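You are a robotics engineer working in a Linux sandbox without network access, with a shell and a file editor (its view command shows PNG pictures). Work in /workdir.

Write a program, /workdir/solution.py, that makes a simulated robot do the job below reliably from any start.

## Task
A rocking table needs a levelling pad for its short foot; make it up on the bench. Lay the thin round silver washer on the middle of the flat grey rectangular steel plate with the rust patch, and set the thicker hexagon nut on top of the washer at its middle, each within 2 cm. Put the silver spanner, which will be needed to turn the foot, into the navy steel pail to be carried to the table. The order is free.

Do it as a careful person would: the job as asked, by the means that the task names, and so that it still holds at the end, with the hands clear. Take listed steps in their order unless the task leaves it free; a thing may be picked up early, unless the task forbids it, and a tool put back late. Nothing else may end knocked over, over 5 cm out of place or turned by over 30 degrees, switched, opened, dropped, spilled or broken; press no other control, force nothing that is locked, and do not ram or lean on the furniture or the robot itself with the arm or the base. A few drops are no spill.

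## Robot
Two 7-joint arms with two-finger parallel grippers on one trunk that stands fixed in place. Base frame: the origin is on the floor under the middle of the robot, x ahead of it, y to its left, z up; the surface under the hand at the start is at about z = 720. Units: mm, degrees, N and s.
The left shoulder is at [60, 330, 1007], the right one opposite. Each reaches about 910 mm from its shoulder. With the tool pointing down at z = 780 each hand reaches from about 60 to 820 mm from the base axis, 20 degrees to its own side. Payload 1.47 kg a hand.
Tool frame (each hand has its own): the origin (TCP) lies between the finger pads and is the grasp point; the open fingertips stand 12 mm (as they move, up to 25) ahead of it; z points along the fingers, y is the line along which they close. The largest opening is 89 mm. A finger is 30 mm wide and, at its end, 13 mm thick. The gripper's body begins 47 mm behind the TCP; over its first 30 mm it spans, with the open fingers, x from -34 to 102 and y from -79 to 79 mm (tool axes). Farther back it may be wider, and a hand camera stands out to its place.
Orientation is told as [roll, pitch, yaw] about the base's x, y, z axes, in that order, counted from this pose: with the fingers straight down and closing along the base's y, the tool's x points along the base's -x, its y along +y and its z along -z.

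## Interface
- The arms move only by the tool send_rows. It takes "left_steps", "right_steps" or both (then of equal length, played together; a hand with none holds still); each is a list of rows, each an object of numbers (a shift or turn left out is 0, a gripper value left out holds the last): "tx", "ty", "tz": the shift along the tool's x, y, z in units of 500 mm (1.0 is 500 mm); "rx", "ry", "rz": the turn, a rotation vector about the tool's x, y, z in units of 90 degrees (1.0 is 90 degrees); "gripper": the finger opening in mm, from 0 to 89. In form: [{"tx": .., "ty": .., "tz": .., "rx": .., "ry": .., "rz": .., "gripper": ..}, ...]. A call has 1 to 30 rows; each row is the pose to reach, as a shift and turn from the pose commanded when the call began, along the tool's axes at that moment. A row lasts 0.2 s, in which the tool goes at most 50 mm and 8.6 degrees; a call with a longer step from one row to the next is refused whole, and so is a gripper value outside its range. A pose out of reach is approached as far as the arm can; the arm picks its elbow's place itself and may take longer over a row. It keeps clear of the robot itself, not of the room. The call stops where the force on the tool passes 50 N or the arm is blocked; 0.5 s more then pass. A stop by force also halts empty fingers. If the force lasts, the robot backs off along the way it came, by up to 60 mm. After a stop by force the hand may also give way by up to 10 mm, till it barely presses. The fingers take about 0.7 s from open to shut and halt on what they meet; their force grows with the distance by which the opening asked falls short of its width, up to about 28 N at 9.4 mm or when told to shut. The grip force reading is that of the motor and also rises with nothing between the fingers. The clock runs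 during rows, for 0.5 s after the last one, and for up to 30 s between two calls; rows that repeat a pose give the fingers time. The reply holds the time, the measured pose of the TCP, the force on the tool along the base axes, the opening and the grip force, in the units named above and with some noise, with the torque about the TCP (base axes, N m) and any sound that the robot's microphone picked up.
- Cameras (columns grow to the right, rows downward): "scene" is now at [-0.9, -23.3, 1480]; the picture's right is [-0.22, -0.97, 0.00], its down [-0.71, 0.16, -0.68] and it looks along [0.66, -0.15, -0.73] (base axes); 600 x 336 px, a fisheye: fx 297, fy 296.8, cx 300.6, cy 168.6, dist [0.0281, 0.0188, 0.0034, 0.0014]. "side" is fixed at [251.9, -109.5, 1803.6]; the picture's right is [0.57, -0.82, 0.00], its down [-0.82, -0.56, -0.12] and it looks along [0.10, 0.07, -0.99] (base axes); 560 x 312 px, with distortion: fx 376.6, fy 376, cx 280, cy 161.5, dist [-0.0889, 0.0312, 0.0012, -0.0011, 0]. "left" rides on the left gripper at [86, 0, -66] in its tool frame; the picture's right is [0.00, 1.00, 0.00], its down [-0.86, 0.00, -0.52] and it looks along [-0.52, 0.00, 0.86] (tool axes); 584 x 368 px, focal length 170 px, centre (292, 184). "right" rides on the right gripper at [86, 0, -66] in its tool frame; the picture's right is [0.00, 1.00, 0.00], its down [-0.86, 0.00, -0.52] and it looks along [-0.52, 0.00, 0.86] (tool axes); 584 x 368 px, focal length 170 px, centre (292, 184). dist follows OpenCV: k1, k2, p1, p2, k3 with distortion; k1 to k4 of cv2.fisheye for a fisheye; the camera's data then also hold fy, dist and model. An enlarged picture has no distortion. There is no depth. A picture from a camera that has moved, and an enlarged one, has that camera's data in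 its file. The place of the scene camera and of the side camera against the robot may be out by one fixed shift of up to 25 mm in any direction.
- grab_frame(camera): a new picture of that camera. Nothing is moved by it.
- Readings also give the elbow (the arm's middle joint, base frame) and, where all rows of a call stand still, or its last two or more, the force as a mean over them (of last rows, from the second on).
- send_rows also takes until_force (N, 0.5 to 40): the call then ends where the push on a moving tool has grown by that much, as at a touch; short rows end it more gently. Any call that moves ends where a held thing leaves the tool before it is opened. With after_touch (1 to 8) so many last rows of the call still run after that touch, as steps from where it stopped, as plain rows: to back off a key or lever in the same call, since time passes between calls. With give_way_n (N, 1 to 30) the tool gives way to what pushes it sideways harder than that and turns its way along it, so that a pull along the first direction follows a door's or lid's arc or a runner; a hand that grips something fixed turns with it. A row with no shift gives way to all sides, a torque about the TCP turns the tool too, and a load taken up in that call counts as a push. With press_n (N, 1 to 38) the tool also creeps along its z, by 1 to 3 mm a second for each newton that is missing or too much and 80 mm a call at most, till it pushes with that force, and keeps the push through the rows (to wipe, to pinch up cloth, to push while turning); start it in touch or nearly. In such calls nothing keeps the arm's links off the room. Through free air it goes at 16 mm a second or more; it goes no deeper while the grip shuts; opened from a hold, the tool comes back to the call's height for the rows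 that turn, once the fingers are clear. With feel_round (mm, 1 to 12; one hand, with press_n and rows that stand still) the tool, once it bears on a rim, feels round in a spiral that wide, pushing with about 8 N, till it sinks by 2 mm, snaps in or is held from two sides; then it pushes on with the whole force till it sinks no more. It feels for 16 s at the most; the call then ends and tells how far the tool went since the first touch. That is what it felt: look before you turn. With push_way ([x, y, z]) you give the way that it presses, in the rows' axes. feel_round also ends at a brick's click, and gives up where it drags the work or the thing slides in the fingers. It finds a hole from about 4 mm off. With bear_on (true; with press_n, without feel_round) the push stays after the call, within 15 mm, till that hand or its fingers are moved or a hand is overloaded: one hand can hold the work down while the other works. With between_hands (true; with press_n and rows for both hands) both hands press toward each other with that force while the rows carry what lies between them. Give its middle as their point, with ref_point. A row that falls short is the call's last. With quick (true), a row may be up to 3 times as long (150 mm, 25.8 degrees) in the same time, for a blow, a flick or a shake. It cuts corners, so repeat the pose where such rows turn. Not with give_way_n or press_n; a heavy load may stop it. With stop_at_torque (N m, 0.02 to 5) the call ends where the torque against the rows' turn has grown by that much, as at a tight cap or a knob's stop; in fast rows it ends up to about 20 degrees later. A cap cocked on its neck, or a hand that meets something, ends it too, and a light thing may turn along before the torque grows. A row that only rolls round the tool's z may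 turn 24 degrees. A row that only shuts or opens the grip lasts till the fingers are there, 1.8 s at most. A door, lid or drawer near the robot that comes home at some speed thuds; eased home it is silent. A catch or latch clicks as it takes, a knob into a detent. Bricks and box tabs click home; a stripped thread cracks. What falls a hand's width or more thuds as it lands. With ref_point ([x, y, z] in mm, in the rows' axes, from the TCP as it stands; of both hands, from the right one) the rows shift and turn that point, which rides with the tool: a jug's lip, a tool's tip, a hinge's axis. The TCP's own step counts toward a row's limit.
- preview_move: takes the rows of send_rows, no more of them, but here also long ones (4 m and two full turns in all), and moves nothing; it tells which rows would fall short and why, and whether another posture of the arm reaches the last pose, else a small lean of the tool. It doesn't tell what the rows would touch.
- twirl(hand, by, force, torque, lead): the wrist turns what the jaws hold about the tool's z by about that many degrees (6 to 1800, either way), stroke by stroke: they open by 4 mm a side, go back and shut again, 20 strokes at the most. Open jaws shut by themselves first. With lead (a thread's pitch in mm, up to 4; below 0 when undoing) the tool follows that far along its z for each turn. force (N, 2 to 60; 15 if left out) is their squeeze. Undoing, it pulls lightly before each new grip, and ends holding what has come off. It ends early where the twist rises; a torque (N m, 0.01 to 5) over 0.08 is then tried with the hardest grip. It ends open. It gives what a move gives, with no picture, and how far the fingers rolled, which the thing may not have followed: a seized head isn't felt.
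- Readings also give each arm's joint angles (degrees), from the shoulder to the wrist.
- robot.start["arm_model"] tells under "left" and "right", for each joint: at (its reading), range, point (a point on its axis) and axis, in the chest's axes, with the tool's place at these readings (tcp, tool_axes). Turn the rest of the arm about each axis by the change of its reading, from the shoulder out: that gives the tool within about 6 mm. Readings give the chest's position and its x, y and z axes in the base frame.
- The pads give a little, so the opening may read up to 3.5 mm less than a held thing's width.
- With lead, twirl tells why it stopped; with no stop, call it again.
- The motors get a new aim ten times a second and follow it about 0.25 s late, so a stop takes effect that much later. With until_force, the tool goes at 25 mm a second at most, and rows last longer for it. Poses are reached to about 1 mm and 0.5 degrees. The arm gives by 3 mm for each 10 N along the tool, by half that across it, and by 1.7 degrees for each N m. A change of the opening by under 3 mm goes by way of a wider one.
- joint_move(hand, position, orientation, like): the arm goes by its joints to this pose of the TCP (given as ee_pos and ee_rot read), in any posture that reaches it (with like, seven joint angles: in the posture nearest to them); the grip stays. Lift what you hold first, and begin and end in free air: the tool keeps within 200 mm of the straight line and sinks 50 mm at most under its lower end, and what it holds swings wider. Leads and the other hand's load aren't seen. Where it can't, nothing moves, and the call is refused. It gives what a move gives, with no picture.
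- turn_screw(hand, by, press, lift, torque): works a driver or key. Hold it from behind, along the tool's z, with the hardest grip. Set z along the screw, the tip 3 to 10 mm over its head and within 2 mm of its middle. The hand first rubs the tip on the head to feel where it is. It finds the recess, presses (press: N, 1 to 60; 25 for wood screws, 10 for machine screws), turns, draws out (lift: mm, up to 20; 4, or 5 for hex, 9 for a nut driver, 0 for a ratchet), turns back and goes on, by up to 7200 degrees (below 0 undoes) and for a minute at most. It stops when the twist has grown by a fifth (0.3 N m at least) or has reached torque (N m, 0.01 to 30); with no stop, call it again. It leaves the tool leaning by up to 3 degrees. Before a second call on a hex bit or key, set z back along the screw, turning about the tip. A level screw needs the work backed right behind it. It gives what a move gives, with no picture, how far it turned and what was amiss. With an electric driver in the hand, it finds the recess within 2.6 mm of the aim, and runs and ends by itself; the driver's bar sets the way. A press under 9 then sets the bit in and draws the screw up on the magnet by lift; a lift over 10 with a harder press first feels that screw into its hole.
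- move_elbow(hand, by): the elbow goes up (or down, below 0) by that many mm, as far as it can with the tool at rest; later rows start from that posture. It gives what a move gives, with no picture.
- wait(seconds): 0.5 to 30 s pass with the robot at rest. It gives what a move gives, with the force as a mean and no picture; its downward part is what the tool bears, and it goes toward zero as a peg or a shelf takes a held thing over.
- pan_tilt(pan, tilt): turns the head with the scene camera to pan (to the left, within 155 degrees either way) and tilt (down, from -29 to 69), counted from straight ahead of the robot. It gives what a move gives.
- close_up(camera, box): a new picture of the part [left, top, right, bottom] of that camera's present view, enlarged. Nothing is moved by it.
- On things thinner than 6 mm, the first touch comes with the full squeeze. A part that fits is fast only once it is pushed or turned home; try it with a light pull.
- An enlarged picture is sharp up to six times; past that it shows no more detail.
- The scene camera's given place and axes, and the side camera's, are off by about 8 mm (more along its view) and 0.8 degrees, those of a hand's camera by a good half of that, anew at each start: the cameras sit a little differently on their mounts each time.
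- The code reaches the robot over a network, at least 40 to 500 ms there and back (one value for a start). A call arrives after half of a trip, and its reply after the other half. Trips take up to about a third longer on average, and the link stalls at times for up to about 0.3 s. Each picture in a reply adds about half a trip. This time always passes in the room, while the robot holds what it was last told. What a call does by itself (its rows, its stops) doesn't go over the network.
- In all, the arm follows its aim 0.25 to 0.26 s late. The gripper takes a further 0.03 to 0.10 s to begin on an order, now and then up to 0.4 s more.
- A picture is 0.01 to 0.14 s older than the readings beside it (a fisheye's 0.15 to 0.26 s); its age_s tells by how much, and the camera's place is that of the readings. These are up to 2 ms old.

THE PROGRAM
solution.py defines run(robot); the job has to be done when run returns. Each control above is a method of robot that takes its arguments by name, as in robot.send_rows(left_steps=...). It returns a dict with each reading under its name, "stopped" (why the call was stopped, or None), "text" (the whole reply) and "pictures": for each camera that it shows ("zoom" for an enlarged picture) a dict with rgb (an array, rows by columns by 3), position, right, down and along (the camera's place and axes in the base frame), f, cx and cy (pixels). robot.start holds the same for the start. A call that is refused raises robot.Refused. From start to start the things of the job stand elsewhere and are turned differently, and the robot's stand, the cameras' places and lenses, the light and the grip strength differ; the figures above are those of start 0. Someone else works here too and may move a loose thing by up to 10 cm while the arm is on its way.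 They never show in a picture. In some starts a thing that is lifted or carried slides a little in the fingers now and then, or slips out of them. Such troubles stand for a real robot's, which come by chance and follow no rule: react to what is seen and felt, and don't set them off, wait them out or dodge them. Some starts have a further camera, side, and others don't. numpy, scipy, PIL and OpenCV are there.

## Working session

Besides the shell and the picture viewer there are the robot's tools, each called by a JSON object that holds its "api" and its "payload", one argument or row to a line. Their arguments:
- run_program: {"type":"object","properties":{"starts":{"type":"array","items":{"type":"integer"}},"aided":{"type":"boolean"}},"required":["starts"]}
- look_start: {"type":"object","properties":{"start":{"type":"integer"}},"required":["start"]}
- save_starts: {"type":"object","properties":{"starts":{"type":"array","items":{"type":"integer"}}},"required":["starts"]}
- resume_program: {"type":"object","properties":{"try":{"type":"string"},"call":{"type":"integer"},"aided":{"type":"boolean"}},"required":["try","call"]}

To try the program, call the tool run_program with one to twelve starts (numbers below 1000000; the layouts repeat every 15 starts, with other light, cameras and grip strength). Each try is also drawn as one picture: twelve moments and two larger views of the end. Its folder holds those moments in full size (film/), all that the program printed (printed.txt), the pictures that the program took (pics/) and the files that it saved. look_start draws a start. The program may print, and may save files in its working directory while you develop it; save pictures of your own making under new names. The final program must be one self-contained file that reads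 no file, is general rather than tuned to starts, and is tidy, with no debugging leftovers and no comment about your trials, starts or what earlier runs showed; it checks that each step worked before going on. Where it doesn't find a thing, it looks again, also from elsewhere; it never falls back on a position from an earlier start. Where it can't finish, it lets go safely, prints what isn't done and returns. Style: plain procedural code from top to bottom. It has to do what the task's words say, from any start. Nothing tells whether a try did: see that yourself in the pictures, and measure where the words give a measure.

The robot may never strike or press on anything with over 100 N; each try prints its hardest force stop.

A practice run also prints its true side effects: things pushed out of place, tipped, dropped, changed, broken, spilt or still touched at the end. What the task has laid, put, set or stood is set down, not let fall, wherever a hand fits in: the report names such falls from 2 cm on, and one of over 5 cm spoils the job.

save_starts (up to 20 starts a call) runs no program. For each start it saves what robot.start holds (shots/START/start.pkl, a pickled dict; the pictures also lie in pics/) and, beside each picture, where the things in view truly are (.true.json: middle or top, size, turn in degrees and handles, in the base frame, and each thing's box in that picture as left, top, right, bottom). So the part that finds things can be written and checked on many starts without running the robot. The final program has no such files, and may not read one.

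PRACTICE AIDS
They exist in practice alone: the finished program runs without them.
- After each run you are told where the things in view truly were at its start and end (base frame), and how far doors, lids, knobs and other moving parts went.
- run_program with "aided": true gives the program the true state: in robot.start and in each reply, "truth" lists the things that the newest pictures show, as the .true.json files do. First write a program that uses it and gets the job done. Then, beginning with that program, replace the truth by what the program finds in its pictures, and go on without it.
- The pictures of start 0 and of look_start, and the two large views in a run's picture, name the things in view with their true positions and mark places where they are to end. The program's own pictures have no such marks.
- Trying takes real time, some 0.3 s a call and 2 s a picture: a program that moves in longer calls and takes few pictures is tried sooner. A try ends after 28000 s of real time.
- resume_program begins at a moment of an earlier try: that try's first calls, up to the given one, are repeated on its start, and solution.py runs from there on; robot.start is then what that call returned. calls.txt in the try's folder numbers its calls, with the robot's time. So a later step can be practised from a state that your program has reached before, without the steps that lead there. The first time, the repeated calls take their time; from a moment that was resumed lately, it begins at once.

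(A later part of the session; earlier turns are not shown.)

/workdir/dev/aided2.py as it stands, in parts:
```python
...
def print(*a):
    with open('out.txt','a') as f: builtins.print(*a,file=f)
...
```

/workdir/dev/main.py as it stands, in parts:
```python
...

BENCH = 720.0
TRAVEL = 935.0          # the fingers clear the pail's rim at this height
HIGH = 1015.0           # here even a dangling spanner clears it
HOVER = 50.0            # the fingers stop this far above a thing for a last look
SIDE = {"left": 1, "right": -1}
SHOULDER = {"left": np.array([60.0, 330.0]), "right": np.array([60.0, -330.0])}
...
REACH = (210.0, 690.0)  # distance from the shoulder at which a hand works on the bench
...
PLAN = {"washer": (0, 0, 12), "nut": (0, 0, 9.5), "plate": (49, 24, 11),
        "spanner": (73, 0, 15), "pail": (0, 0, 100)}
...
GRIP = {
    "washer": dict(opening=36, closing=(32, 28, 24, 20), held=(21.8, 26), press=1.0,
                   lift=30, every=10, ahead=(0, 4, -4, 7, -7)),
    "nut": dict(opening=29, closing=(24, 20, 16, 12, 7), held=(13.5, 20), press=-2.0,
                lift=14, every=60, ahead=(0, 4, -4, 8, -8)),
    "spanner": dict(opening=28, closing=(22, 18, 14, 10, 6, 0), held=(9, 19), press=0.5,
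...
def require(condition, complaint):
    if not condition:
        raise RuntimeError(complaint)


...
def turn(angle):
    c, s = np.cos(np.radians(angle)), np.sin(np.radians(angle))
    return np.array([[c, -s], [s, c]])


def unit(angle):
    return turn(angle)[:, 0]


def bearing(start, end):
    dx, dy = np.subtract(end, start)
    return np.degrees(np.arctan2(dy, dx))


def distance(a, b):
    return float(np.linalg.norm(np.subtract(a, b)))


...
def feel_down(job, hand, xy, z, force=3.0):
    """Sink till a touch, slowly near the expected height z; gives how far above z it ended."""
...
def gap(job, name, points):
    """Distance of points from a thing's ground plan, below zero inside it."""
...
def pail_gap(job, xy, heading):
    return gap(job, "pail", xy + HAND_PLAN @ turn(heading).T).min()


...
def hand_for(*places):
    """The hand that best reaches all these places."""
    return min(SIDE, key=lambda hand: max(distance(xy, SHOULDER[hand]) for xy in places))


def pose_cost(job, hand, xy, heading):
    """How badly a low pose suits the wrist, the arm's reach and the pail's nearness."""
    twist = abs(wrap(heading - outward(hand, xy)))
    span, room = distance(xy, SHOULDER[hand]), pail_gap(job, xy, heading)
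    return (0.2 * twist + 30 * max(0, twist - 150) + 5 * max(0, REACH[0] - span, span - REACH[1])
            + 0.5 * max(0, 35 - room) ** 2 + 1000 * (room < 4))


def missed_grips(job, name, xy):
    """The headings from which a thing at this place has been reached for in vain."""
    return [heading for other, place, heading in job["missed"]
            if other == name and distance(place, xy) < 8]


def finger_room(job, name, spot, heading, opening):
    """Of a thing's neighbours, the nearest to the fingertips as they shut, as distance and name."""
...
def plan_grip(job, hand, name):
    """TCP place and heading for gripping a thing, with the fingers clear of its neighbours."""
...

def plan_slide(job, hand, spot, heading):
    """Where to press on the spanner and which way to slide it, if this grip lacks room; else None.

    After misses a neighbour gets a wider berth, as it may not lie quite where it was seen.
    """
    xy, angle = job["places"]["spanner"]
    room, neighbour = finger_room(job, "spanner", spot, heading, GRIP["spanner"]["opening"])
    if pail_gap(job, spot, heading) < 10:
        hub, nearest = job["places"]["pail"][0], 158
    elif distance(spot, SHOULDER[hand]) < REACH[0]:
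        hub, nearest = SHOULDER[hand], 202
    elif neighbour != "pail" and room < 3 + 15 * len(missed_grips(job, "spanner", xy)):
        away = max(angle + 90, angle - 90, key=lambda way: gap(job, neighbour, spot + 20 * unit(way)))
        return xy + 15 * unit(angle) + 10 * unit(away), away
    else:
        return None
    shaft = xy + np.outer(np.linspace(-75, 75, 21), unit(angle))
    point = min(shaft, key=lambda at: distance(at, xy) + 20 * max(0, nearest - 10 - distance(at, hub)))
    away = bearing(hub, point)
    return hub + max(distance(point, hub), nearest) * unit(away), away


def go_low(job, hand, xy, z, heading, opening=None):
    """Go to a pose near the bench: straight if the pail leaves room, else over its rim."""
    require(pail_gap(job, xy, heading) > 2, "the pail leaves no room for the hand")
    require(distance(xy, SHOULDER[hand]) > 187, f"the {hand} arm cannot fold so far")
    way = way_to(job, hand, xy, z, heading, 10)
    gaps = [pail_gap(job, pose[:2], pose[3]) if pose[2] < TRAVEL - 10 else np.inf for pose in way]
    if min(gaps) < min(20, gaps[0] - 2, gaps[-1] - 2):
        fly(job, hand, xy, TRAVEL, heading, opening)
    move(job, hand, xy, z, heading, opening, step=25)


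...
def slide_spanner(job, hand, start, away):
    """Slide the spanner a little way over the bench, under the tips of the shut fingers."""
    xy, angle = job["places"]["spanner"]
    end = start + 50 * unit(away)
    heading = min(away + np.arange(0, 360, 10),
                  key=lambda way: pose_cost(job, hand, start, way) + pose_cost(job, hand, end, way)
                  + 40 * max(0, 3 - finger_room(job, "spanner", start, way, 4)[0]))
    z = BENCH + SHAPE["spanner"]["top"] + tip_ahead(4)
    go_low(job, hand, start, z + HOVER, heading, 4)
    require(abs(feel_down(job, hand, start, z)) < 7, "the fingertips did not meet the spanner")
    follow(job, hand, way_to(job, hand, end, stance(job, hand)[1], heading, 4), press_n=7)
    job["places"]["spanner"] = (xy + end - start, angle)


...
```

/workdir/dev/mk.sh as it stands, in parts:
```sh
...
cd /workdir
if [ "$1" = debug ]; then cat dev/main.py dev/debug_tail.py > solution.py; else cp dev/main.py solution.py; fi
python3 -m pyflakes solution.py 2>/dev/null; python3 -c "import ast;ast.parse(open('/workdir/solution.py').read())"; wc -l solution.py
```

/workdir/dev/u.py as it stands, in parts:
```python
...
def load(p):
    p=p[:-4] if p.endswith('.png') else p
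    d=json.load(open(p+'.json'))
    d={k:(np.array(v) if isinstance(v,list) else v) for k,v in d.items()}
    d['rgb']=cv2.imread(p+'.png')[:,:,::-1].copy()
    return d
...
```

```bash
cd /workdir; python3 dev/tr.py runs/046_start5 155 460 | cut -c1-230 | head -130
```

```text
72 159.1 r [419 182 937] [   0    0 -125] w 35.8 f 0.0 F [-1  0  0] move<fly<seen_from_above 
73 159.1 pic 093 look<track<seen_from_above  [spanner 0.92 @[446.  220.4] 301 true [445. 220. 724.] -59]
74 164.3 r [ 557 -169 1013] [   0    0 -162] w 35.8 f 0.1 F [1 0 0] move<fly<seen_from_above 
75 164.3 pic 096 look<track<seen_from_above  [pail 0.79 @[ 602. -156.] 0 true [ 602. -156.  795.] -20]
76 164.3 pic 097 look<spanner_to_stow<work  [spanner 0.07 @[ 573.5 -188.1] 137 true [445. 220. 724.] -59]
77 170.4 r [422 180 933] [   0    0 -125] w 35.8 f 0.0 F [-1  0 -1] move<fly<seen_from_above 
78 170.4 pic 099 look<track<seen_from_above  [spanner 0.92 @[445.7 220.8] 301 true [445. 220. 724.] -59]
79 174.7 r [462 216 798] [   0    0 -129] w 3.5 f 0.1 F [ 0  0 -1] move<go_low<slide_spanner 
80 177.0 r [461 212 761] [   0    0 -129] w 3.5 f 0.0 F [0 0 1] feel_down<slide_spanner<approach 
81 180.3 r [459 213 750] [   0    0 -129] w 3.5 f 0.0 F [-2  0  0] feel_down<slide_spanner<approach stopped in row 12 (right hand): the force on the tool changed by as mu
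82 183.8 r [504 239 751] [   0    0 -129] w 3.5 f 0.0 F [-2 -1  6] slide_spanner<approach<pick 
83 186.0 r [506 236 840] [   0    0 -129] w 3.5 f 0.0 F [1 0 0] move<rise<fly 
84 187.2 r [504 235 849] [   0    0 -129] w 3.5 f 0.1 F [ 0 -1 -1] move<rise<fly 
85 188.4 r [502 234 865] [   0    0 -129] w 3.5 f 0.0 F [0 1 0] move<rise<park 
86 189.4 r [501 233 872] [   0    0 -129] w 3.5 f 0.1 F [1 0 0] move<rise<park 
87 190.4 r [500 231 881] [   0    0 -129] w 3.5 f 0.0 F [ 0 -1  0] move<rise<park 
88 191.4 r [500 231 889] [   0    0 -129] w 3.5 f 0.0 F [ 0 -2  0] move<rise<park 
89 192.6 l [ 320  380 1015] [  0   0 180] w 24.2 f 0.0 F [0 0 0] work<run<run 
90 193.6 r [499 230 893] [   0    0 -129] w 3.5 f 0.2 F [0 0 0] move<rise<park 
91 194.6 r [498 229 900] [   0    0 -129] w 3.5 f 0.1 F [ 0  1 -1] move<rise<park 
92 196.3 r [497 227 908] [   0    0 -129] w 3.5 f 0.1 F [ 1  0 -1] move<rise<fly 
93 197.5 r [495 226 921] [   0    0 -129] w 3.5 f 0.1 F [ 0 -1  1] move<rise<fly 
94 198.7 r [495 224 924] [   0    0 -129] w 3.5 f 0.0 F [0 0 0] move<rise<park 
95 199.7 r [494 224 928] [   0    0 -129] w 3.5 f 0.0 F [0 0 0] move<rise<park 
96 201.6 r [493 222 934] [   0    0 -129] w 3.5 f 0.0 F [ 0 -1  0] move<rise<park 
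97 207.0 r [ 322 -374 1018] [  0   0 169] w 3.5 f 0.1 F [0 0 0] move<park<back_off 
98 208.1 r [ 319 -382 1014] [  0   0 169] w 3.5 f 0.1 F [0 0 0] move<park<back_off 
99 211.7 r [ 557 -174 1017] [   0    0 -162] w 35.6 f 0.1 F [1 1 0] move<fly<seen_from_above 
100 211.7 pic 125 look<track<seen_from_above  [pail 0.75 @[ 602.1 -155.9] 0 true [ 602. -156.  795.] -20]
101 211.7 pic 126 look<spanner_to_stow<work  [spanner 0.07 @[ 574.8 -187.5] 138 true [487. 245. 724.] -53]
102 218.2 r [462 213 939] [   0    0 -127] w 35.6 f 0.1 F [0 0 0] move<fly<seen_from_above 
103 218.2 pic 129 look<track<seen_from_above  [spanner 0.92 @[487.  245.2] 307 true [487. 245. 724.] -53]
104 224.0 r [470 267 795] [  0   0 128] w 27.7 f 0.0 F [0 0 0] move<go_low<reach_round 
105 224.0 pic 131 look<track<reach_round  [spanner 0.83 @[486.1 246.3] 307 true [487. 245. 724.] -53]
106 228.3 r [470 268 755] [  0   0 128] w 27.7 f 0.0 F [ 0  0 -1] feel_down<reach_round<approach 
107 231.1 r [470 267 745] [  0   0 128] w 27.7 f 0.1 F [-1  1  1] feel_down<reach_round<approach stopped in row 10 (right hand): the force on the tool changed by as mu
108 231.1 pic 135 look<between_fingers<reach_round  [held spanner 0.77 @[487. 246.] -53 true [487. 245. 724.] -53]
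109 235.3 r [471 267 745] [  0   0 128] w 12.8 f 28.1 F [0 0 1] stow_spanner<put_in_place<work 
110 237.8 r [471 266 769] [  0   0 128] w 12.8 f 28.0 F [ 0  0 -1] move<pick<stow_spanner 
111 237.8 pic 138 look<between_fingers<measure_load  [held spanner 0.70 @[489.  245.5] -53 true [488. 244. 747.] -52]
112 240.2 r [470 264 834] [  0   0 128] w 12.8 f 27.7 F [ 0  0 -1] move<rise<stow_spanner 
113 241.4 r [468 263 853] [  0   0 128] w 12.8 f 28.0 F [ 0  0 -1] move<rise<stow_spanner 
114 242.6 r [467 262 857] [  0   0 128] w 12.8 f 27.6 F [-1  2  0] move<rise<put_back 
115 243.7 r [467 260 866] [  0   0 128] w 12.8 f 28.1 F [-1  0 -2] move<rise<put_back 
116 244.9 r [466 258 875] [  0   0 128] w 12.8 f 28.4 F [0 1 0] move<rise<put_back 
117 246.0 r [465 258 884] [  0   0 128] w 12.8 f 27.9 F [0 0 0] move<rise<put_back 
118 247.0 l [ 320  380 1015] [  0   0 180] w 24.2 f 0.1 F [-1  1  0] work<run<run 
119 248.2 r [464 257 892] [  0   0 128] w 12.8 f 28.0 F [0 0 0] move<rise<put_back 
120 249.1 r [462 255 901] [  0   0 128] w 12.8 f 27.6 F [1 0 0] move<rise<put_back 
121 250.3 r [462 254 910] [  0   0 128] w 12.8 f 27.8 F [0 0 0] move<rise<fly 
122 251.3 r [461 253 912] [  0   0 128] w 12.8 f 27.7 F [0 0 0] move<rise<fly 
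123 252.5 r [460 251 921] [  0   0 128] w 12.8 f 28.0 F [0 0 1] move<rise<put_back 
124 253.5 r [459 250 924] [  0   0 128] w 12.8 f 28.5 F [-1  0  0] move<rise<put_back 
125 254.6 r [458 248 931] [  0   0 128] w 12.8 f 27.9 F [ 0 -1 -1] move<rise<put_back 
126 255.7 r [457 247 935] [  0   0 128] w 12.8 f 28.0 F [ 0  0 -1] move<rise<put_back 
127 256.7 l [ 320  380 1015] [  0   0 180] w 24.2 f 0.0 F [ 0  0 -1] work<run<run 
128 260.1 r [ 320 -380 1014] [   0    0 -180] w 12.8 f 28.4 F [1 0 0] work<run<run 
129 265.3 r [ 458  212 1016] [  0   0 132] w 12.8 f 28.1 F [ 0  0 -1] move<put_back<back_off 
130 266.3 r [ 457  212 1016] [  0   0 132] w 12.8 f 27.7 F [ 0  0 -1] move<put_back<back_off 
131 270.4 r [ 564 -171 1018] [   0    0 -162] w 36.4 f 0.1 F [-1  0  0] move<fly<seen_from_above 
132 270.4 pic 161 look<track<seen_from_above  [pail 0.82 @[ 602.1 -155.5] 0 true [ 602. -156.  795.] -20]
133 270.4 pic 162 look<spanner_to_stow<work  [spanner 0.08 @[ 593.1 -187.7] 160 true [462. 198. 724.] 13]
134 276.3 r [457 211 933] [   0    0 -126] w 36.4 f 0.1 F [-1  0  1] move<fly<seen_from_above 
135 276.3 pic 165 look<track<seen_from_above  [spanner 0.15 @[490.1 231.1] -2 true [462. 198. 724.] 13]
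136 276.3 pic 166 seen_near<find<approach 
137 276.3 pic 167 look<likely_places<seen_near  [spanner 0.90 @[461.9 198.7] 12 true [462. 198. 724.] 13]
138 276.3 pic 168 look<likely_places<seen_near  [spanner 0.26 @[432.1 192.2] 14 true [462. 198. 724.] 13]
139 276.3 pic 169 look<likely_places<seen_near  [spanner 0.30 @[448.6 135.8] 324 true [462. 198. 724.] 13]
140 288.3 r [435 162 933] [   0    0 -127] w 36.4 f 0.0 F [-1  0  0] move<fly<seen_from_above 
141 288.3 pic 171 look<track<seen_from_above  [spanner 0.90 @[462.  198.5] 12 true [462. 198. 724.] 13]
142 292.3 r [434 194 795] [   0    0 -168] w 28.4 f 0.0 F [ 1 -1  1] move<go_low<reach_round 
143 292.3 pic 174 look<track<reach_round  [spanner 0.84 @[460.5 198.6] 12 true [462. 198. 724.] 13]
144 296.6 r [434 192 758] [   0    0 -168] w 28.4 f 0.0 F [-1  1 -1] feel_down<reach_round<approach 
145 300.4 r [434 192 745] [   0    0 -168] w 28.4 f 0.1 F [ 0 -1  1] feel_down<reach_round<approach stopped in row 15 (right hand): the force on the tool changed by as mu
146 300.4 pic 177 look<between_fingers<reach_round  [held spanner 0.84 @[461.5 200.1] 12 true [462. 198. 724.] 13]
147 304.6 r [434 192 745] [   0    0 -168] w 13.2 f 23.5 F [0 1 1] stow_spanner<put_in_place<work 
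148 306.2 r [434 194 769] [   0    0 -168] w 13.2 f 23.6 F [ 0  0 -1] move<pick<stow_spanner 
149 306.2 pic 180 look<between_fingers<measure_load  [held spanner 0.82 @[460.9 200.7] 10 true [461. 199. 748.] 11]
150 309.0 r [437 194 872] [   0    0 -168] w 0.0 f 22.3 F [0 0 1] move<rise<stow_spanner stopped in row 7 (right hand): the held thing left the tool; the comma
151 310.6 r [436 194 870] [   0    0 -168] w 10.8 f 0.0 F [-1  0  0] put_back<back_off<get_clear 
152 312.2 r [435 194 895] [   0    0 -168] w 10.8 f 0.1 F [1 0 0] move<let_go<put_back 
153 313.4 r [435 193 936] [   0    0 -168] w 10.8 f 0.0 F [1 0 0] move<rise<park 
154 317.7 r [ 320 -380 1013] [  0   0 169] w 10.8 f 0.1 F [1 1 0] move<park<back_off 
155 320.5 r [ 558 -170 1018] [   0    0 -162] w 36.2 f 0.1 F [-1  1  0] move<fly<seen_from_above 
156 320.5 pic 188 look<track<seen_from_above  [pail 0.76 @[ 601.9 -155.8] 0 true [ 602. -156.  795.] -20]
157 320.5 pic 189 look<spanner_to_stow<work  [spanner 0.07 @[ 569.8 -181.9] 134 true [450. 201. 724.] 0]
158 326.7 r [442 166 935] [   0    0 -127] w 36.2 f 0.0 F [0 0 0] move<fly<seen_from_above 
159 326.7 pic 192 look<track<seen_from_above  [spanner 0.91 @[450.6 201.6] -1 true [450. 201. 724.] 0]
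160 331.4 r [466 191 799] [   0    0 -131] w 3.9 f 0.0 F [ 0 -1  0] move<go_low<slide_spanner 
161 333.9 r [463 191 759] [   0    0 -131] w 3.9 f 0.2 F [-1  0 -1] feel_down<slide_spanner<approach 
162 336.9 r [465 192 750] [   0    0 -131] w 3.9 f 0.1 F [1 1 1] feel_down<slide_spanner<approach stopped in row 11 (right hand): the force on the tool changed by as mu
163 340.3 r [465 144 750] [   0    0 -131] w 3.9 f 0.5 F [0 3 6] slide_spanner<approach<pick 
164 343.1 r [463 144 929] [   0   -1 -131] w 3.9 f 0.0 F [ 1  0 -1] move<rise<fly 
165 344.4 r [421 117 935] [   0    0 -129] w 35.8 f 0.0 F [1 1 0] move<fly<seen_from_above 
166 344.4 pic 200 look<track<seen_from_above  [spanner 0.90 @[450.3 153.1] -2 true [450. 153. 724.] -1]
167 348.4 r [469 160 798] [   0    0 -132] w 4.0 f 0.0 F [-1  0  0] move<go_low<slide_spanner 
168 350.7 r [464 162 760] [   0    0 -132] w 4.0 f 0.1 F [0 0 0] feel_down<slide_spanner<approach 
169 354.1 r [465 164 750] [   0    0 -132] w 4.0 f 0.1 F [2 0 1] feel_down<slide_spanner<approach stopped in row 13 (right hand): the force on the tool changed by as mu
170 357.5 r [468 212 750] [   0    0 -132] w 4.0 f 0.7 F [-1 -2  7] slide_spanner<approach<pick 
171 360.3 r [467 213 932] [   0    0 -132] w 4.0 f 0.1 F [0 0 0] move<rise<fly 
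172 362.2 r [425 167 934] [   0    0 -127] w 36.1 f 0.1 F [ 0  0 -1] move<fly<seen_from_above 
173 362.2 pic 207 look<track<seen_from_above  [spanner 0.90 @[453. 196.] 2 true [452. 196. 724.] 3]
174 366.2 r [469 187 800] [   0    0 -128] w 3.9 f 0.0 F [0 0 0] move<go_low<slide_spanner 
175 368.6 r [470 185 760] [   0    0 -128] w 3.9 f 0.0 F [1 0 0] feel_down<slide_spanner<approach 
176 371.6 r [468 187 751] [   0    0 -128] w 3.9 f 0.0 F [0 1 1] feel_down<slide_spanner<approach stopped in row 11 (right hand): the force on the tool changed by as mu
177 375.0 r [472 140 750] [   0    1 -128] w 3.9 f 0.2 F [0 3 8] slide_spanner<approach<pick 
178 377.8 r [472 138 928] [   0   -1 -128] w 3.9 f 0.0 F [ 0  0 -1] move<rise<fly 
179 378.9 r [471 140 935] [   0    0 -128] w 3.9 f 0.0 F [-1 -1  0] move<rise<fly 
180 380.8 r [428 113 935] [   0    0 -130] w 36.0 f 0.1 F [0 0 0] move<fly<seen_from_above 
181 380.8 pic 216 look<track<seen_from_above  [spanner 0.90 @[456.  146.9] 13 true [456. 147. 724.] 14]
182 384.8 r [467 162 801] [   0    0 -127] w 4.0 f 0.1 F [ 0 -1 -1] move<go_low<slide_spanner 
183 388.0 r [469 157 759] [   0    0 -127] w 4.0 f 0.2 F [0 1 1] feel_down<slide_spanner<approach 
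184 391.0 r [469 160 751] [   0    0 -127] w 4.0 f 0.0 F [-1  0  1] feel_down<slide_spanner<approach stopped in row 11 (right hand): the force on the tool changed by as mu
185 394.4 r [458 208 750] [   0    0 -127] w 4.0 f 0.0 F [-1 -2  6] slide_spanner<approach<pick 
186 397.2 r [457 208 930] [   0    0 -127] w 4.0 f 0.0 F [0 0 0] move<rise<fly 
187 399.0 r [415 157 935] [   0    0 -126] w 35.9 f 0.1 F [1 0 0] move<fly<seen_from_above 
188 399.0 pic 224 look<track<seen_from_above  [spanner 0.90 @[446.5 188.6] 25 true [446. 189. 724.] 25]
189 403.0 r [424 179 795] [   0    0 -155] w 28.1 f 0.0 F [0 0 0] move<go_low<reach_round 
190 403.0 pic 226 look<track<reach_round  [spanner 0.85 @[444.9 188.7] 25 true [446. 189. 724.] 25]
191 407.2 r [423 177 756] [   0    0 -155] w 28.1 f 0.1 F [-1  1  1] feel_down<reach_round<approach 
192 410.5 r [420 177 745] [   0    0 -155] w 28.1 f 0.0 F [-1 -1  0] feel_down<reach_round<approach stopped in row 13 (right hand): the force on the tool changed by as mu
193 410.5 pic 230 look<between_fingers<reach_round  [held spanner 0.84 @[445.4 190. ] 24 true [446. 189. 724.] 25]
194 415.2 r [420 176 745] [   0    0 -155] w 13.1 f 28.0 F [-1 -1  5] stow_spanner<put_in_place<work 
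195 416.9 r [421 177 768] [   0    0 -155] w 13.1 f 27.8 F [ 0 -1  0] move<pick<stow_spanner 
196 416.9 pic 233 look<between_fingers<measure_load  [held spanner 0.80 @[447.2 190.3] 23 true [448. 189. 748.] 24]
197 421.1 r [ 419  177 1016] [   0    0 -155] w 13.1 f 28.2 F [ 0  1 -2] move<rise<stow_spanner 
198 424.1 r [ 576 -167 1013] [   0    0 -162] w 13.1 f 27.7 F [0 1 0] move<stow_spanner<put_in_place 
199 424.1 pic 236 look<track<check_base  [pail 0.64 @[ 601.9 -155.8] 0 true [ 602. -156.  795.] -20]
200 424.1 pic 237 look<between_fingers<measure_load  [held spanner 0.66 @[ 604.4 -158.3] 17 true [ 605. -159.  990.] 17]
201 427.2 r [ 571 -162  923] [   0    0 -162] w 13.1 f 27.7 F [0 0 0] move<stow_spanner<put_in_place 
```

```bash
cd /workdir; ls shots | head -50; python3 - <<'E'
import json,glob,numpy as np
for k in range(15):
    fs=glob.glob(f'shots/{k}/**/*scene*.true.json',recursive=True)+glob.glob(f'shots/{k}/**/*.true.json',recursive=True)
    T={}
    for f in fs:
        d=json.load(open(f))
        if isinstance(d,dict): d=d.get('things',d)
        for t in d: T[t['name']]=t
    print(k,' | '.join(f"{n[:12]} {np.round(t.get('centre',t.get('top'))[:2]).astype(int)} {t.get('yaw',0):.0f}" for n,t in T.items()))
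E
```

```text
0
1
10
11
12
13
14
15
16
17
18
19
2
200
201
202
203
204
205
206
207
208
209
210
211
212
213
214
215
216
217
218
219
3
4
5
6
7
8
9
0 washer [351 204] 10 | steel hanger [388  15] -35 | nut [278  15] 176 | spanner [ 302 -127] 8 | navy steel p [ 620 -181] -7
1 washer [399 180] -7 | steel hanger [475 127] -118 | nut [339 -17] 22 | spanner [ 385 -204] -79 | navy steel p [ 659 -185] -72
2 washer [401 227] 73 | steel hanger [479 123] 176 | nut [368  63] 15 | spanner [ 328 -261] -11 | navy steel p [433 -81] -165 | chrome heat  [625 235] -76
3 washer [370 352] -54 | steel hanger [437 166] -70 | nut [322 180] -14 | spanner [268 -28] 137 | navy steel p [ 467 -165] 2 | chrome heat  [625 285] -76
4 washer [435 169] 175 | steel hanger [539  84] 21 | nut [336  71] 77 | spanner [ 384 -310] -99 | navy steel p [ 545 -163] 80
5 washer [412 233] 16 | steel hanger [466  84] -19 | nut [306 116] -172 | spanner [ 355 -145] -56 | navy steel p [ 602 -156] -20
6 washer [356 198] 72 | steel hanger [410 126] 6 | nut [306  32] 53 | spanner [ 305 -196] 178 | navy steel p [ 602 -133] -145
7 washer [334 109] 126 | steel hanger [389 -17] -97 | nut [233  56] 122 | spanner [ 298 -208] 57 | navy steel p [616 -76] 87 | exhaust pain [625 105] -90 | chrome heat  [625 235] -76
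8 washer [397 240] -24 | steel hanger [471  35] 50 | nut [258  90] 105 | spanner [ 296 -140] 150 | navy steel p [ 644 -184] -84
9 washer [376 130] -64 | steel hanger [530 105] -115 | nut [345  59] 111 | spanner [418 -26] 169 | navy steel p [694 -97] -91 | chrome heat  [675 235] -76
10 washer [425 214] -136 | steel hanger [559 117] 74 | nut [390 188] 35 | spanner [ 327 -167] 157 | navy steel p [ 680 -208] -101
11 washer [264 133] 104 | steel hanger [418  63] -36 | nut [225   6] 102 | spanner [ 276 -291] 93 | navy steel p [ 473 -181] 83
12 washer [348 286] 132 | steel hanger [479 117] -179 | nut [285 132] -87 | spanner [ 298 -204] 70 | navy steel p [ 511 -173] -155
13 washer [326 254] -126 | steel hanger [415 203] 101 | nut [263  72] 10 | spanner [325 -40] 108 | navy steel p [ 623 -205] -7
14 washer [324 125] -83 | steel hanger [468  63] 85 | nut [271  47] -64 | spanner [ 291 -168] 137 | navy steel p [ 521 -148] -43
```

```bash
cd /workdir; cp dev/main.py dev/main_v7a.py; python3 - <<'E'
import re
p='dev/main.py'; s=open(p).read()
a=s.index('def plan_slide('); b=s.index('def go_low(')
new='''def spanner_line(job):
    xy, angle = job["places"]["spanner"]
    return xy + np.outer(np.linspace(-75, 75, 21), unit(angle))


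def slide_cost(job, hand, spot, heading, away):
    """How badly a slide of the spanner suits: by what it would shove, and by the grip after it."""
    line, shift = spanner_line(job), SLIDE * unit(away)
    swept = line + np.linspace(0, 1, 9)[:, None, None] * shift
    shoving = sum(max(0, min(15, gap(job, other, line).min()) - gap(job, other, swept).min())
                  for other in PLAN if other != "spanner")
    room, _ = finger_room(job, "spanner", spot + 0.8 * shift, heading, GRIP["spanner"]["opening"])
    return (pose_cost(job, hand, spot + shift, heading) + 20 * shoving + 5 * max(0, 25 - room)
            + 2 * max(0, BENCH_EDGE + 30 - swept[-1, :, 0].min()))


def plan_slide(job, hand, spot, heading):
    """Where to press on the spanner and which way to slide it, if this grip lacks room; else None.

    After misses a neighbour gets a wider berth, as it may not lie quite where it was seen.
    """
    xy, angle = job["places"]["spanner"]
    room, neighbour = finger_room(job, "spanner", spot, heading, GRIP["spanner"]["opening"])
    if pail_gap(job, spot, heading) < 10:
        hub, nearest = job["places"]["pail"][0], 158
    elif distance(spot, SHOULDER[hand]) < REACH[0]:
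        hub, nearest = SHOULDER[hand], 202
    elif neighbour != "pail" and room < 3 + 15 * len(missed_grips(job, "spanner", xy)):
        points = [xy + turn(angle) @ (along, aside) for along in (5, 20, -10, 35) for aside in (0, 9, -9)]
        return (max(points, key=lambda at: min(8, finger_room(job, "spanner", at, angle, 4)[0])),
                min(angle + np.arange(0, 360, 15), key=lambda way: slide_cost(job, hand, spot, heading, way)))
    else:
        return None
    point = min(spanner_line(job),
                key=lambda at: distance(at, xy) + 20 * max(0, nearest - 10 - distance(at, hub)))
    away = bearing(hub, point)
    return hub + max(distance(point, hub), nearest) * unit(away), away


'''
s=s[:a]+new+s[b:]
s=s.replace('''    end = start + 50 * unit(away)
''','''    end = start + SLIDE * unit(away)
''')
s=s.replace('''    require(abs(feel_down(job, hand, start, z)) < 7, "the fingertips did not meet the spanner")''','''    require(feel_down(job, hand, start, z) < 14, "the fingertips met something above the spanner")''')
s=s.replace('''BENCH = 720.0
''','''BENCH = 720.0
BENCH_EDGE = 200.0      # the x at which the bench begins
''')
s=s.replace('''SIDE = {"left": 1''','''SLIDE = 50.0            # how far the spanner is slid where the hand has no room to grip it
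SIDE = {"left": 1''')
open(p,'w').write(s)
E
cat start0/pics/000_scene.json | head -40; ls start0/pics; grep -o '"name": "[^"]*"' -rh shots/*/pics/*.true.json | sort | uniq -c
```

```text
{"position": [-0.9, -23.3, 1480.0], "right": [-0.224, -0.9746, 0.0], "down": [-0.7142, 0.1642, -0.6804], "along": [0.6631, -0.1524, -0.7329], "f": 297.0, "cx": 300.6, "cy": 168.6, "fy": 296.8, "dist": [0.0281, 0.0188, 0.0034, 0.0014], "model": "fisheye", "age_s": 0.237}000_left.json
000_left.png
000_right.json
000_right.png
000_scene.json
000_scene.png
000_side.json
000_side.png
     32 "name": "chrome heat shield"
     12 "name": "exhaust paint lid"
    160 "name": "navy steel pail"
    160 "name": "nut"
    160 "name": "spanner"
    160 "name": "steel hanger plate"
    160 "name": "washer"
```

View /workdir/start0/pics/000_side.png

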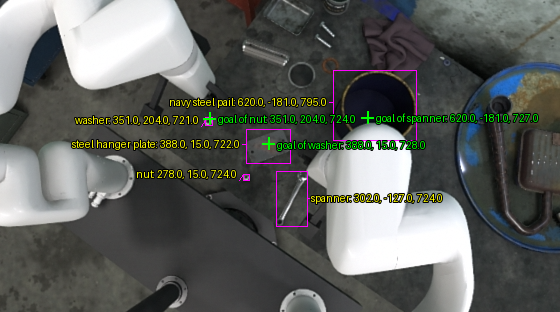

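```bash
cd /workdir; cat > dev/t_slide.py <<'E'
import sys,json,glob,time; sys.path.insert(0,'dev')
import numpy as np, main as M
NM={'washer':'washer','nut':'nut','steel hanger plate':'plate','spanner':'spanner','navy steel pail':'pail'}
def lay(k):
    T={}
    for f in glob.glob(f'shots/{k}/**/*.true.json',recursive=True):
        d=json.load(open(f))
        if isinstance(d,dict): d=d.get('things',d)
        for t in d:
            if t['name'] in NM: T[NM[t['name']]]=(np.array(t['centre'][:2],float),t['yaw'])
    return T
rng=np.random.default_rng(0)
res=[];t0=time.time()
for k in range(15):
    L=lay(k)
    for n in range(60):
        job=dict(places=dict(L),missed=[])
        other=rng.choice(['nut','plate','nut'])
        ang=rng.uniform(0,360)
        xy=L[other][0]+rng.uniform(-70,70,2)
        job['places']['spanner']=(xy,ang)
        line=M.spanner_line(job)
        if min(M.gap(job,o,line).min() for o in ('nut','plate','washer','pail'))<6 or line[:,0].min()<205 or xy[1]>150: continue
        slides=0;shove=0
        for it in range(8):
            hand=M.hand_for(job['places']['spanner'][0],L['pail'][0])
            spot,h=M.plan_grip(job,hand,'spanner')
            s=M.plan_slide(job,hand,spot,h)
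            if not s: break
            line=M.spanner_line(job)
            xy,ang=job['places']['spanner']
            sh=rng.uniform(36,48)*M.unit(s[1])
            sw=line+np.linspace(0,1,9)[:,None,None]*sh
            shove=max(shove,max(6-M.gap(job,o,sw).min() for o in ('nut','plate','washer','pail')))
            job['places']['spanner']=(xy+sh,ang+rng.normal(0,6));slides+=1
        res.append((k,slides,shove,M.spanner_line(job)[:,0].min()))
res=np.array(res);print(len(res),np.bincount(res[:,1].astype(int)),(res[:,2]>3).sum(),res[:,2].max(),res[:,3].min(),time.time()-t0)
print(res[(res[:,1]>2)|(res[:,2]>3)].round())
E
python3 dev/t_slide.py; awk 'length>106{print FILENAME": "FNR": "length}' dev/main.py
```

```text
252 [207  42   2   1] 4 19.9493233519256 173.68641280058512 1.9585492610931396
[[  2.   1.   5. 508.]
 [  2.   1.   7. 216.]
 [  2.   1.  13. 219.]
 [  7.   3.  20. 455.]]
dev/main.py: 535: 110
```

```bash
cd /workdir; python3 - <<'E'
p='dev/main.py'; s=open(p).read()
old=s[s.index('        points = [xy + turn(angle) @ (along, aside)'):s.index('    else:\n        return None\n    point = min(spanner_line')]
new='''        points = [xy + turn(angle) @ (along, aside) for along in (5, 20, -10, 35) for aside in (0, 9, -9)]
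        point = max(points, key=lambda at: min(8, finger_room(job, "spanner", at, angle, 4)[0]))
        ways = angle + np.arange(0, 360, 15)
        return point, min(ways, key=lambda way: slide_cost(job, hand, spot, heading, way))
'''
s=s.replace(old,new); open(p,'w').write(s)
E
awk 'length>106{print FILENAME": "FNR": "length}' dev/main.py; python3 dev/t_slide.py; cat dev/main.py dev/scen_crowd.py dev/debug_tail.py > solution.py
```

```text
252 [207  42   2   1] 4 19.9493233519256 173.68641280058512 1.7206852436065674
[[  2.   1.   5. 508.]
 [  2.   1.   7. 216.]
 [  2.   1.  13. 219.]
 [  7.   3.  20. 455.]]
```

{"api": "run_program", "payload": {
  "starts": [0,1,2,4,5,6,7,8,9,10,13,14],
  "aided": true
}}

```text
start 0: the program ran to its end; ended at 354 s after 186 calls; force stops 0; side effects: none; picture: runs/047_start0/film.png
truly, at the start (base frame, mm): washer middle [351.0, 204.0, 721.0], turned 10.0 degrees; steel hanger plate middle [388.0, 15.0, 722.0], turned -35.0 degrees; nut middle [278.0, 15.0, 724.0], turned 176.0 degrees; spanner middle [302.0, -127.0, 724.0], turned 8.0 degrees; navy steel pail middle [620.0, -181.0, 795.0], turned -7.0 degrees
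truly, at the end (base frame, mm): washer middle [388.0, 15.0, 726.0], turned 10.0 degrees; steel hanger plate middle [388.0, 15.0, 722.0], turned -35.0 degrees; nut middle [389.0, 14.0, 732.0], turned 178.0 degrees; spanner middle [619.0, -180.0, 728.0], turned 16.0 degrees; navy steel pail middle [620.0, -181.0, 795.0], turned -7.0 degrees
staged nut [-17. -18.] at 150.7
At 194 s: the fingers did not get hold of the spanner.
True 275.2 slides 2
The washer is 1 mm off the plate's middle, the nut 2 mm off the washer's.
True

start 1: the program ran to its end; ended at 379 s after 207 calls; force stops 0; side effects: none; picture: runs/047_start1/film.png
truly, at the start (base frame, mm): washer middle [399.0, 180.0, 721.0], turned -7.0 degrees; steel hanger plate middle [475.0, 127.0, 722.0], turned -118.0 degrees; nut middle [339.0, -17.0, 724.0], turned 22.0 degrees; spanner middle [385.0, -204.0, 724.0], turned -79.0 degrees; navy steel pail middle [659.0, -185.0, 795.0], turned -72.0 degrees
truly, at the end (base frame, mm): washer middle [473.0, 127.0, 726.0], turned -6.0 degrees; steel hanger plate middle [475.0, 127.0, 722.0], turned -118.0 degrees; nut middle [473.0, 127.0, 732.0], turned 21.0 degrees; spanner middle [659.0, -183.0, 728.0], turned 14.0 degrees; navy steel pail middle [659.0, -185.0, 795.0], turned -72.0 degrees
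At 176 s: staging: the right hand stopped in row 4 (right hand): the held thing left the tool; the commanded pose is now the measured one.
staged nut [-21. -16.] at 229.5
True 302.8 slides 1
The washer is 2 mm off the plate's middle, the nut 0 mm off the washer's.
True

start 2: the program ran to its end; ended at 503 s after 248 calls; force stops 0; side effects: none; picture: runs/047_start2/film.png
truly, at the start (base frame, mm): washer middle [401.0, 227.0, 721.0], turned 73.0 degrees; steel hanger plate middle [479.0, 123.0, 722.0], turned 176.0 degrees; nut middle [368.0, 63.0, 724.0], turned 15.0 degrees; spanner middle [328.0, -261.0, 724.0], turned -11.0 degrees; navy steel pail middle [433.0, -81.0, 795.0], turned -165.0 degrees; chrome heat shield middle [625.0, 235.0, 728.0], turned -76.0 degrees
truly, at the end (base frame, mm): washer middle [478.0, 122.0, 726.0], turned 74.0 degrees; steel hanger plate middle [479.0, 123.0, 722.0], turned 176.0 degrees; nut middle [480.0, 123.0, 732.0], turned -44.0 degrees; spanner middle [432.0, -79.0, 728.0], turned 35.0 degrees; navy steel pail middle [433.0, -81.0, 795.0], turned -165.0 degrees; chrome heat shield middle [625.0, 235.0, 728.0], turned -76.0 degrees
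At 137 s: staging: the pail leaves no room for the hand.
At 185 s: staging: the pail leaves no room for the hand.
At 234 s: staging: the pail leaves no room for the hand.
At 283 s: staging: the spanner slipped out on lifting.
At 318 s: staging: the pail leaves no room for the hand.
While getting clear: the right hand stopped in row 7 (right hand): the held thing left the tool; the commanded pose is now the measured one.
staged nut [  8. 324.] at 329.0
At 360 s: the right hand stopped in row 7 (right hand): the held thing left the tool; the commanded pose is now the measured one.
True 420.7 slides 0
The washer is 1 mm off the plate's middle, the nut 2 mm off the washer's.
True

start 4: the program ran to its end; ended at 346 s after 159 calls; force stops 0; side effects: none; picture: runs/047_start4/film.png
truly, at the start (base frame, mm): washer middle [435.0, 169.0, 721.0], turned 175.0 degrees; steel hanger plate middle [539.0, 84.0, 722.0], turned 21.0 degrees; nut middle [336.0, 71.0, 724.0], turned 77.0 degrees; spanner middle [384.0, -310.0, 724.0], turned -99.0 degrees; navy steel pail middle [545.0, -163.0, 795.0], turned 80.0 degrees
truly, at the end (base frame, mm): washer middle [538.0, 83.0, 726.0], turned 175.0 degrees; steel hanger plate middle [539.0, 84.0, 722.0], turned 21.0 degrees; nut middle [537.0, 84.0, 732.0], turned 78.0 degrees; spanner middle [544.0, -162.0, 728.0], turned 20.0 degrees; navy steel pail middle [545.0, -163.0, 795.0], turned 80.0 degrees
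staged nut [-42.  21.] at 172.3
True 254.7 slides 1
The washer is 1 mm off the plate's middle, the nut 1 mm off the washer's.
True

start 5: the program ran to its end; ended at 490 s after 278 calls; force stops 0; side effects: none; picture: runs/047_start5/film.png
truly, at the start (base frame, mm): washer middle [412.0, 233.0, 721.0], turned 16.0 degrees; steel hanger plate middle [466.0, 84.0, 722.0], turned -19.0 degrees; nut middle [306.0, 116.0, 724.0], turned -172.0 degrees; spanner middle [355.0, -145.0, 724.0], turned -56.0 degrees; navy steel pail middle [602.0, -156.0, 795.0], turned -20.0 degrees
truly, at the end (base frame, mm): washer middle [466.0, 85.0, 726.0], turned 17.0 degrees; steel hanger plate middle [466.0, 84.0, 722.0], turned -19.0 degrees; nut middle [466.0, 84.0, 732.0], turned -171.0 degrees; spanner middle [505.0, 236.0, 724.0], turned -66.0 degrees; navy steel pail middle [602.0, -156.0, 795.0], turned -20.0 degrees
ear: the right hand fell short of its aim.
While getting clear: the right hand fell short of its aim.
While getting clear: the right hand fell short of its aim.
At 216 s: the right hand fell short of its aim.
While getting clear: the right hand fell short of its aim.
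While getting clear: the right hand fell short of its aim.
While getting clear: the right hand fell short of its aim.
At 243 s: the right hand fell short of its aim.
While getting clear: the right hand fell short of its aim.
While getting clear: the right hand fell short of its aim.
While getting clear: the right hand fell short of its aim.
At 252 s: the right hand fell short of its aim.
While getting clear: the right hand fell short of its aim.
While getting clear: the right hand fell short of its aim.
At 277 s: the right hand fell short of its aim.
While getting clear: the right hand fell short of its aim.
While getting clear: the right hand fell short of its aim.
While getting clear: the right hand fell short of its aim.
At 287 s: the right hand fell short of its aim.
While getting clear: the right hand fell short of its aim.
While getting clear: the right hand fell short of its aim.
At 312 s: the right hand fell short of its aim.
While getting clear: the right hand fell short of its aim.
While getting clear: the right hand fell short of its aim.
While getting clear: the right hand fell short of its aim.
At 322 s: the right hand fell short of its aim.
While getting clear: the right hand fell short of its aim.
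While getting clear: the right hand fell short of its aim.
While getting clear: the right hand fell short of its aim.
At 348 s: the right hand fell short of its aim.
While getting clear: the right hand fell short of its aim.
While getting clear: the right hand fell short of its aim.
While getting clear: the right hand fell short of its aim.
At 358 s: the right hand fell short of its aim.
While getting clear: the right hand fell short of its aim.
At 385 s: the right hand fell short of its aim.
While getting clear: the right hand fell short of its aim.
While getting clear: the right hand fell short of its aim.
While getting clear: the right hand fell short of its aim.
At 397 s: the right hand fell short of its aim.
While getting clear: the right hand fell short of its aim.
While getting clear: the right hand fell short of its aim.
While getting clear: the right hand fell short of its aim.
False 411.4 slides 1
The washer is 1 mm off the plate's middle, the nut 1 mm off the washer's.
True

start 6: the program ran to its end; ended at 324 s after 169 calls; force stops 0; side effects: none; picture: runs/047_start6/film.png
truly, at the start (base frame, mm): washer middle [356.0, 198.0, 721.0], turned 72.0 degrees; steel hanger plate middle [410.0, 126.0, 722.0], turned 6.0 degrees; nut middle [306.0, 32.0, 724.0], turned 53.0 degrees; spanner middle [305.0, -196.0, 724.0], turned 178.0 degrees; navy steel pail middle [602.0, -133.0, 795.0], turned -145.0 degrees
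truly, at the end (base frame, mm): washer middle [408.0, 126.0, 726.0], turned 58.0 degrees; steel hanger plate middle [410.0, 126.0, 722.0], turned 6.0 degrees; nut middle [409.0, 127.0, 732.0], turned 55.0 degrees; spanner middle [602.0, -132.0, 728.0], turned 21.0 degrees; navy steel pail middle [602.0, -133.0, 795.0], turned -145.0 degrees; chrome heat shield middle [625.0, 285.0, 728.0], turned -76.0 degrees
staged nut [-27.  -0.] at 165.8
True 239.9 slides 1
The washer is 1 mm off the plate's middle, the nut 1 mm off the washer's.
True

start 7: the program ran to its end; ended at 439 s after 216 calls; force stops 0; side effects: none; picture: runs/047_start7/film.png
truly, at the start (base frame, mm): washer middle [334.0, 109.0, 721.0], turned 126.0 degrees; steel hanger plate middle [389.0, -17.0, 722.0], turned -97.0 degrees; nut middle [233.0, 56.0, 724.0], turned 122.0 degrees; spanner middle [298.0, -208.0, 724.0], turned 57.0 degrees; navy steel pail middle [616.0, -76.0, 795.0], turned 87.0 degrees; exhaust paint lid middle [625.0, 105.0, 722.0], turned -90.0 degrees; chrome heat shield middle [625.0, 235.0, 728.0], turned -76.0 degrees
truly, at the end (base frame, mm): washer middle [389.0, -17.0, 726.0], turned 118.0 degrees; steel hanger plate middle [389.0, -17.0, 722.0], turned -97.0 degrees; nut middle [388.0, -16.0, 732.0], turned 123.0 degrees; spanner middle [615.0, -75.0, 728.0], turned 25.0 degrees; navy steel pail middle [616.0, -76.0, 795.0], turned 87.0 degrees; chrome heat shield middle [625.0, 235.0, 728.0], turned -76.0 degrees
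At 165 s: staging: the spanner slipped out on lifting.
staged plate [-26.  44.] at 224.6
True 307.1 slides 1
At 337 s: the left hand stopped in row 5 (left hand): the held thing left the tool; the commanded pose is now the measured one.
The washer is 0 mm off the plate's middle, the nut 1 mm off the washer's.
True

start 8: the program ran to its end; ended at 338 s after 193 calls; force stops 0; side effects: none; picture: runs/047_start8/film.png
truly, at the start (base frame, mm): washer middle [397.0, 240.0, 721.0], turned -24.0 degrees; steel hanger plate middle [471.0, 35.0, 722.0], turned 50.0 degrees; nut middle [258.0, 90.0, 724.0], turned 105.0 degrees; spanner middle [296.0, -140.0, 724.0], turned 150.0 degrees; navy steel pail middle [644.0, -184.0, 795.0], turned -84.0 degrees
truly, at the end (base frame, mm): washer middle [502.0, -5.0, 726.0], turned -24.0 degrees; steel hanger plate middle [503.0, -6.0, 722.0], turned 50.0 degrees; nut middle [503.0, -5.0, 732.0], turned 105.0 degrees; spanner middle [644.0, -182.0, 728.0], turned 15.0 degrees; navy steel pail middle [644.0, -184.0, 795.0], turned -84.0 degrees; chrome heat shield middle [625.0, 235.0, 728.0], turned -76.0 degrees
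staged plate [-6. 49.] at 177.5
True 252.6 slides 1
The washer is 2 mm off the plate's middle, the nut 1 mm off the washer's.
True

start 9: the program ran to its end; ended at 368 s after 213 calls; force stops 0; side effects: none; picture: runs/047_start9/film.png
truly, at the start (base frame, mm): washer middle [376.0, 130.0, 721.0], turned -64.0 degrees; steel hanger plate middle [530.0, 105.0, 722.0], turned -115.0 degrees; nut middle [345.0, 59.0, 724.0], turned 111.0 degrees; spanner middle [418.0, -26.0, 724.0], turned 169.0 degrees; navy steel pail middle [694.0, -97.0, 795.0], turned -91.0 degrees; chrome heat shield middle [675.0, 235.0, 728.0], turned -76.0 degrees
truly, at the end (base frame, mm): washer middle [531.0, 103.0, 726.0], turned -64.0 degrees; steel hanger plate middle [530.0, 105.0, 722.0], turned -115.0 degrees; nut middle [532.0, 102.0, 732.0], turned 111.0 degrees; spanner middle [694.0, -96.0, 728.0], turned 21.0 degrees; navy steel pail middle [694.0, -97.0, 795.0], turned -91.0 degrees
staged nut [-30. -19.] at 183.9
At 211 s: the fingers did not get hold of the spanner.
True 292.7 slides 1
The washer is 2 mm off the plate's middle, the nut 2 mm off the washer's.
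True

start 10: the program ran to its end; ended at 350 s after 200 calls; force stops 1, the hardest at 50 N; side effects: none; picture: runs/047_start10/film.png
truly, at the start (base frame, mm): washer middle [425.0, 214.0, 721.0], turned -136.0 degrees; steel hanger plate middle [559.0, 117.0, 722.0], turned 74.0 degrees; nut middle [390.0, 188.0, 724.0], turned 35.0 degrees; spanner middle [327.0, -167.0, 724.0], turned 157.0 degrees; navy steel pail middle [680.0, -208.0, 795.0], turned -101.0 degrees
truly, at the end (base frame, mm): washer middle [560.0, 116.0, 726.0], turned -137.0 degrees; steel hanger plate middle [559.0, 117.0, 722.0], turned 74.0 degrees; nut middle [562.0, 116.0, 732.0], turned 35.0 degrees; spanner middle [679.0, -208.0, 728.0], turned 12.0 degrees; navy steel pail middle [680.0, -208.0, 795.0], turned -101.0 degrees
staged plate [-76.   1.] at 175.2
True 278.1 slides 2
The washer is 1 mm off the plate's middle, the nut 2 mm off the washer's.
True

start 13: the program ran to its end; ended at 476 s after 237 calls; force stops 0; side effects: none; picture: runs/047_start13/film.png
truly, at the start (base frame, mm): washer middle [326.0, 254.0, 721.0], turned -126.0 degrees; steel hanger plate middle [415.0, 203.0, 722.0], turned 101.0 degrees; nut middle [263.0, 72.0, 724.0], turned 10.0 degrees; spanner middle [325.0, -40.0, 724.0], turned 108.0 degrees; navy steel pail middle [623.0, -205.0, 795.0], turned -7.0 degrees
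truly, at the end (base frame, mm): washer middle [417.0, 202.0, 726.0], turned -125.0 degrees; steel hanger plate middle [415.0, 203.0, 722.0], turned 101.0 degrees; nut middle [418.0, 202.0, 732.0], turned 11.0 degrees; spanner middle [623.0, -205.0, 728.0], turned 13.0 degrees; navy steel pail middle [623.0, -205.0, 795.0], turned -7.0 degrees; chrome heat shield middle [625.0, 235.0, 728.0], turned -76.0 degrees
At 150 s: staging: the right hand stopped in row 14 (right hand): the held thing left the tool; the commanded pose is now the measured one.
staged nut [6. 1.] at 216.0
At 285 s: the right hand stopped in row 14 (right hand): the held thing left the tool; the commanded pose is now the measured one.
True 360.9 slides 1
At 423 s: the left hand stopped in row 9 (left hand): the held thing left the tool; the commanded pose is now the measured one.
The washer is 2 mm off the plate's middle, the nut 1 mm off the washer's.
True

start 14: the program ran to its end; ended at 312 s after 179 calls; force stops 0; side effects: none; picture: runs/047_start14/film.png
truly, at the start (base frame, mm): washer middle [324.0, 125.0, 721.0], turned -83.0 degrees; steel hanger plate middle [468.0, 63.0, 722.0], turned 85.0 degrees; nut middle [271.0, 47.0, 724.0], turned -64.0 degrees; spanner middle [291.0, -168.0, 724.0], turned 137.0 degrees; navy steel pail middle [521.0, -148.0, 795.0], turned -43.0 degrees
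truly, at the end (base frame, mm): washer middle [467.0, 61.0, 726.0], turned -76.0 degrees; steel hanger plate middle [468.0, 63.0, 722.0], turned 85.0 degrees; nut middle [468.0, 61.0, 732.0], turned -33.0 degrees; spanner middle [521.0, -148.0, 728.0], turned 22.0 degrees; navy steel pail middle [521.0, -148.0, 795.0], turned -43.0 degrees; chrome heat shield middle [625.0, 235.0, 728.0], turned -76.0 degrees
staged washer [-27.   0.] at 167.0
True 236.1 slides 1
The washer is 2 mm off the plate's middle, the nut 1 mm off the washer's.
True
```

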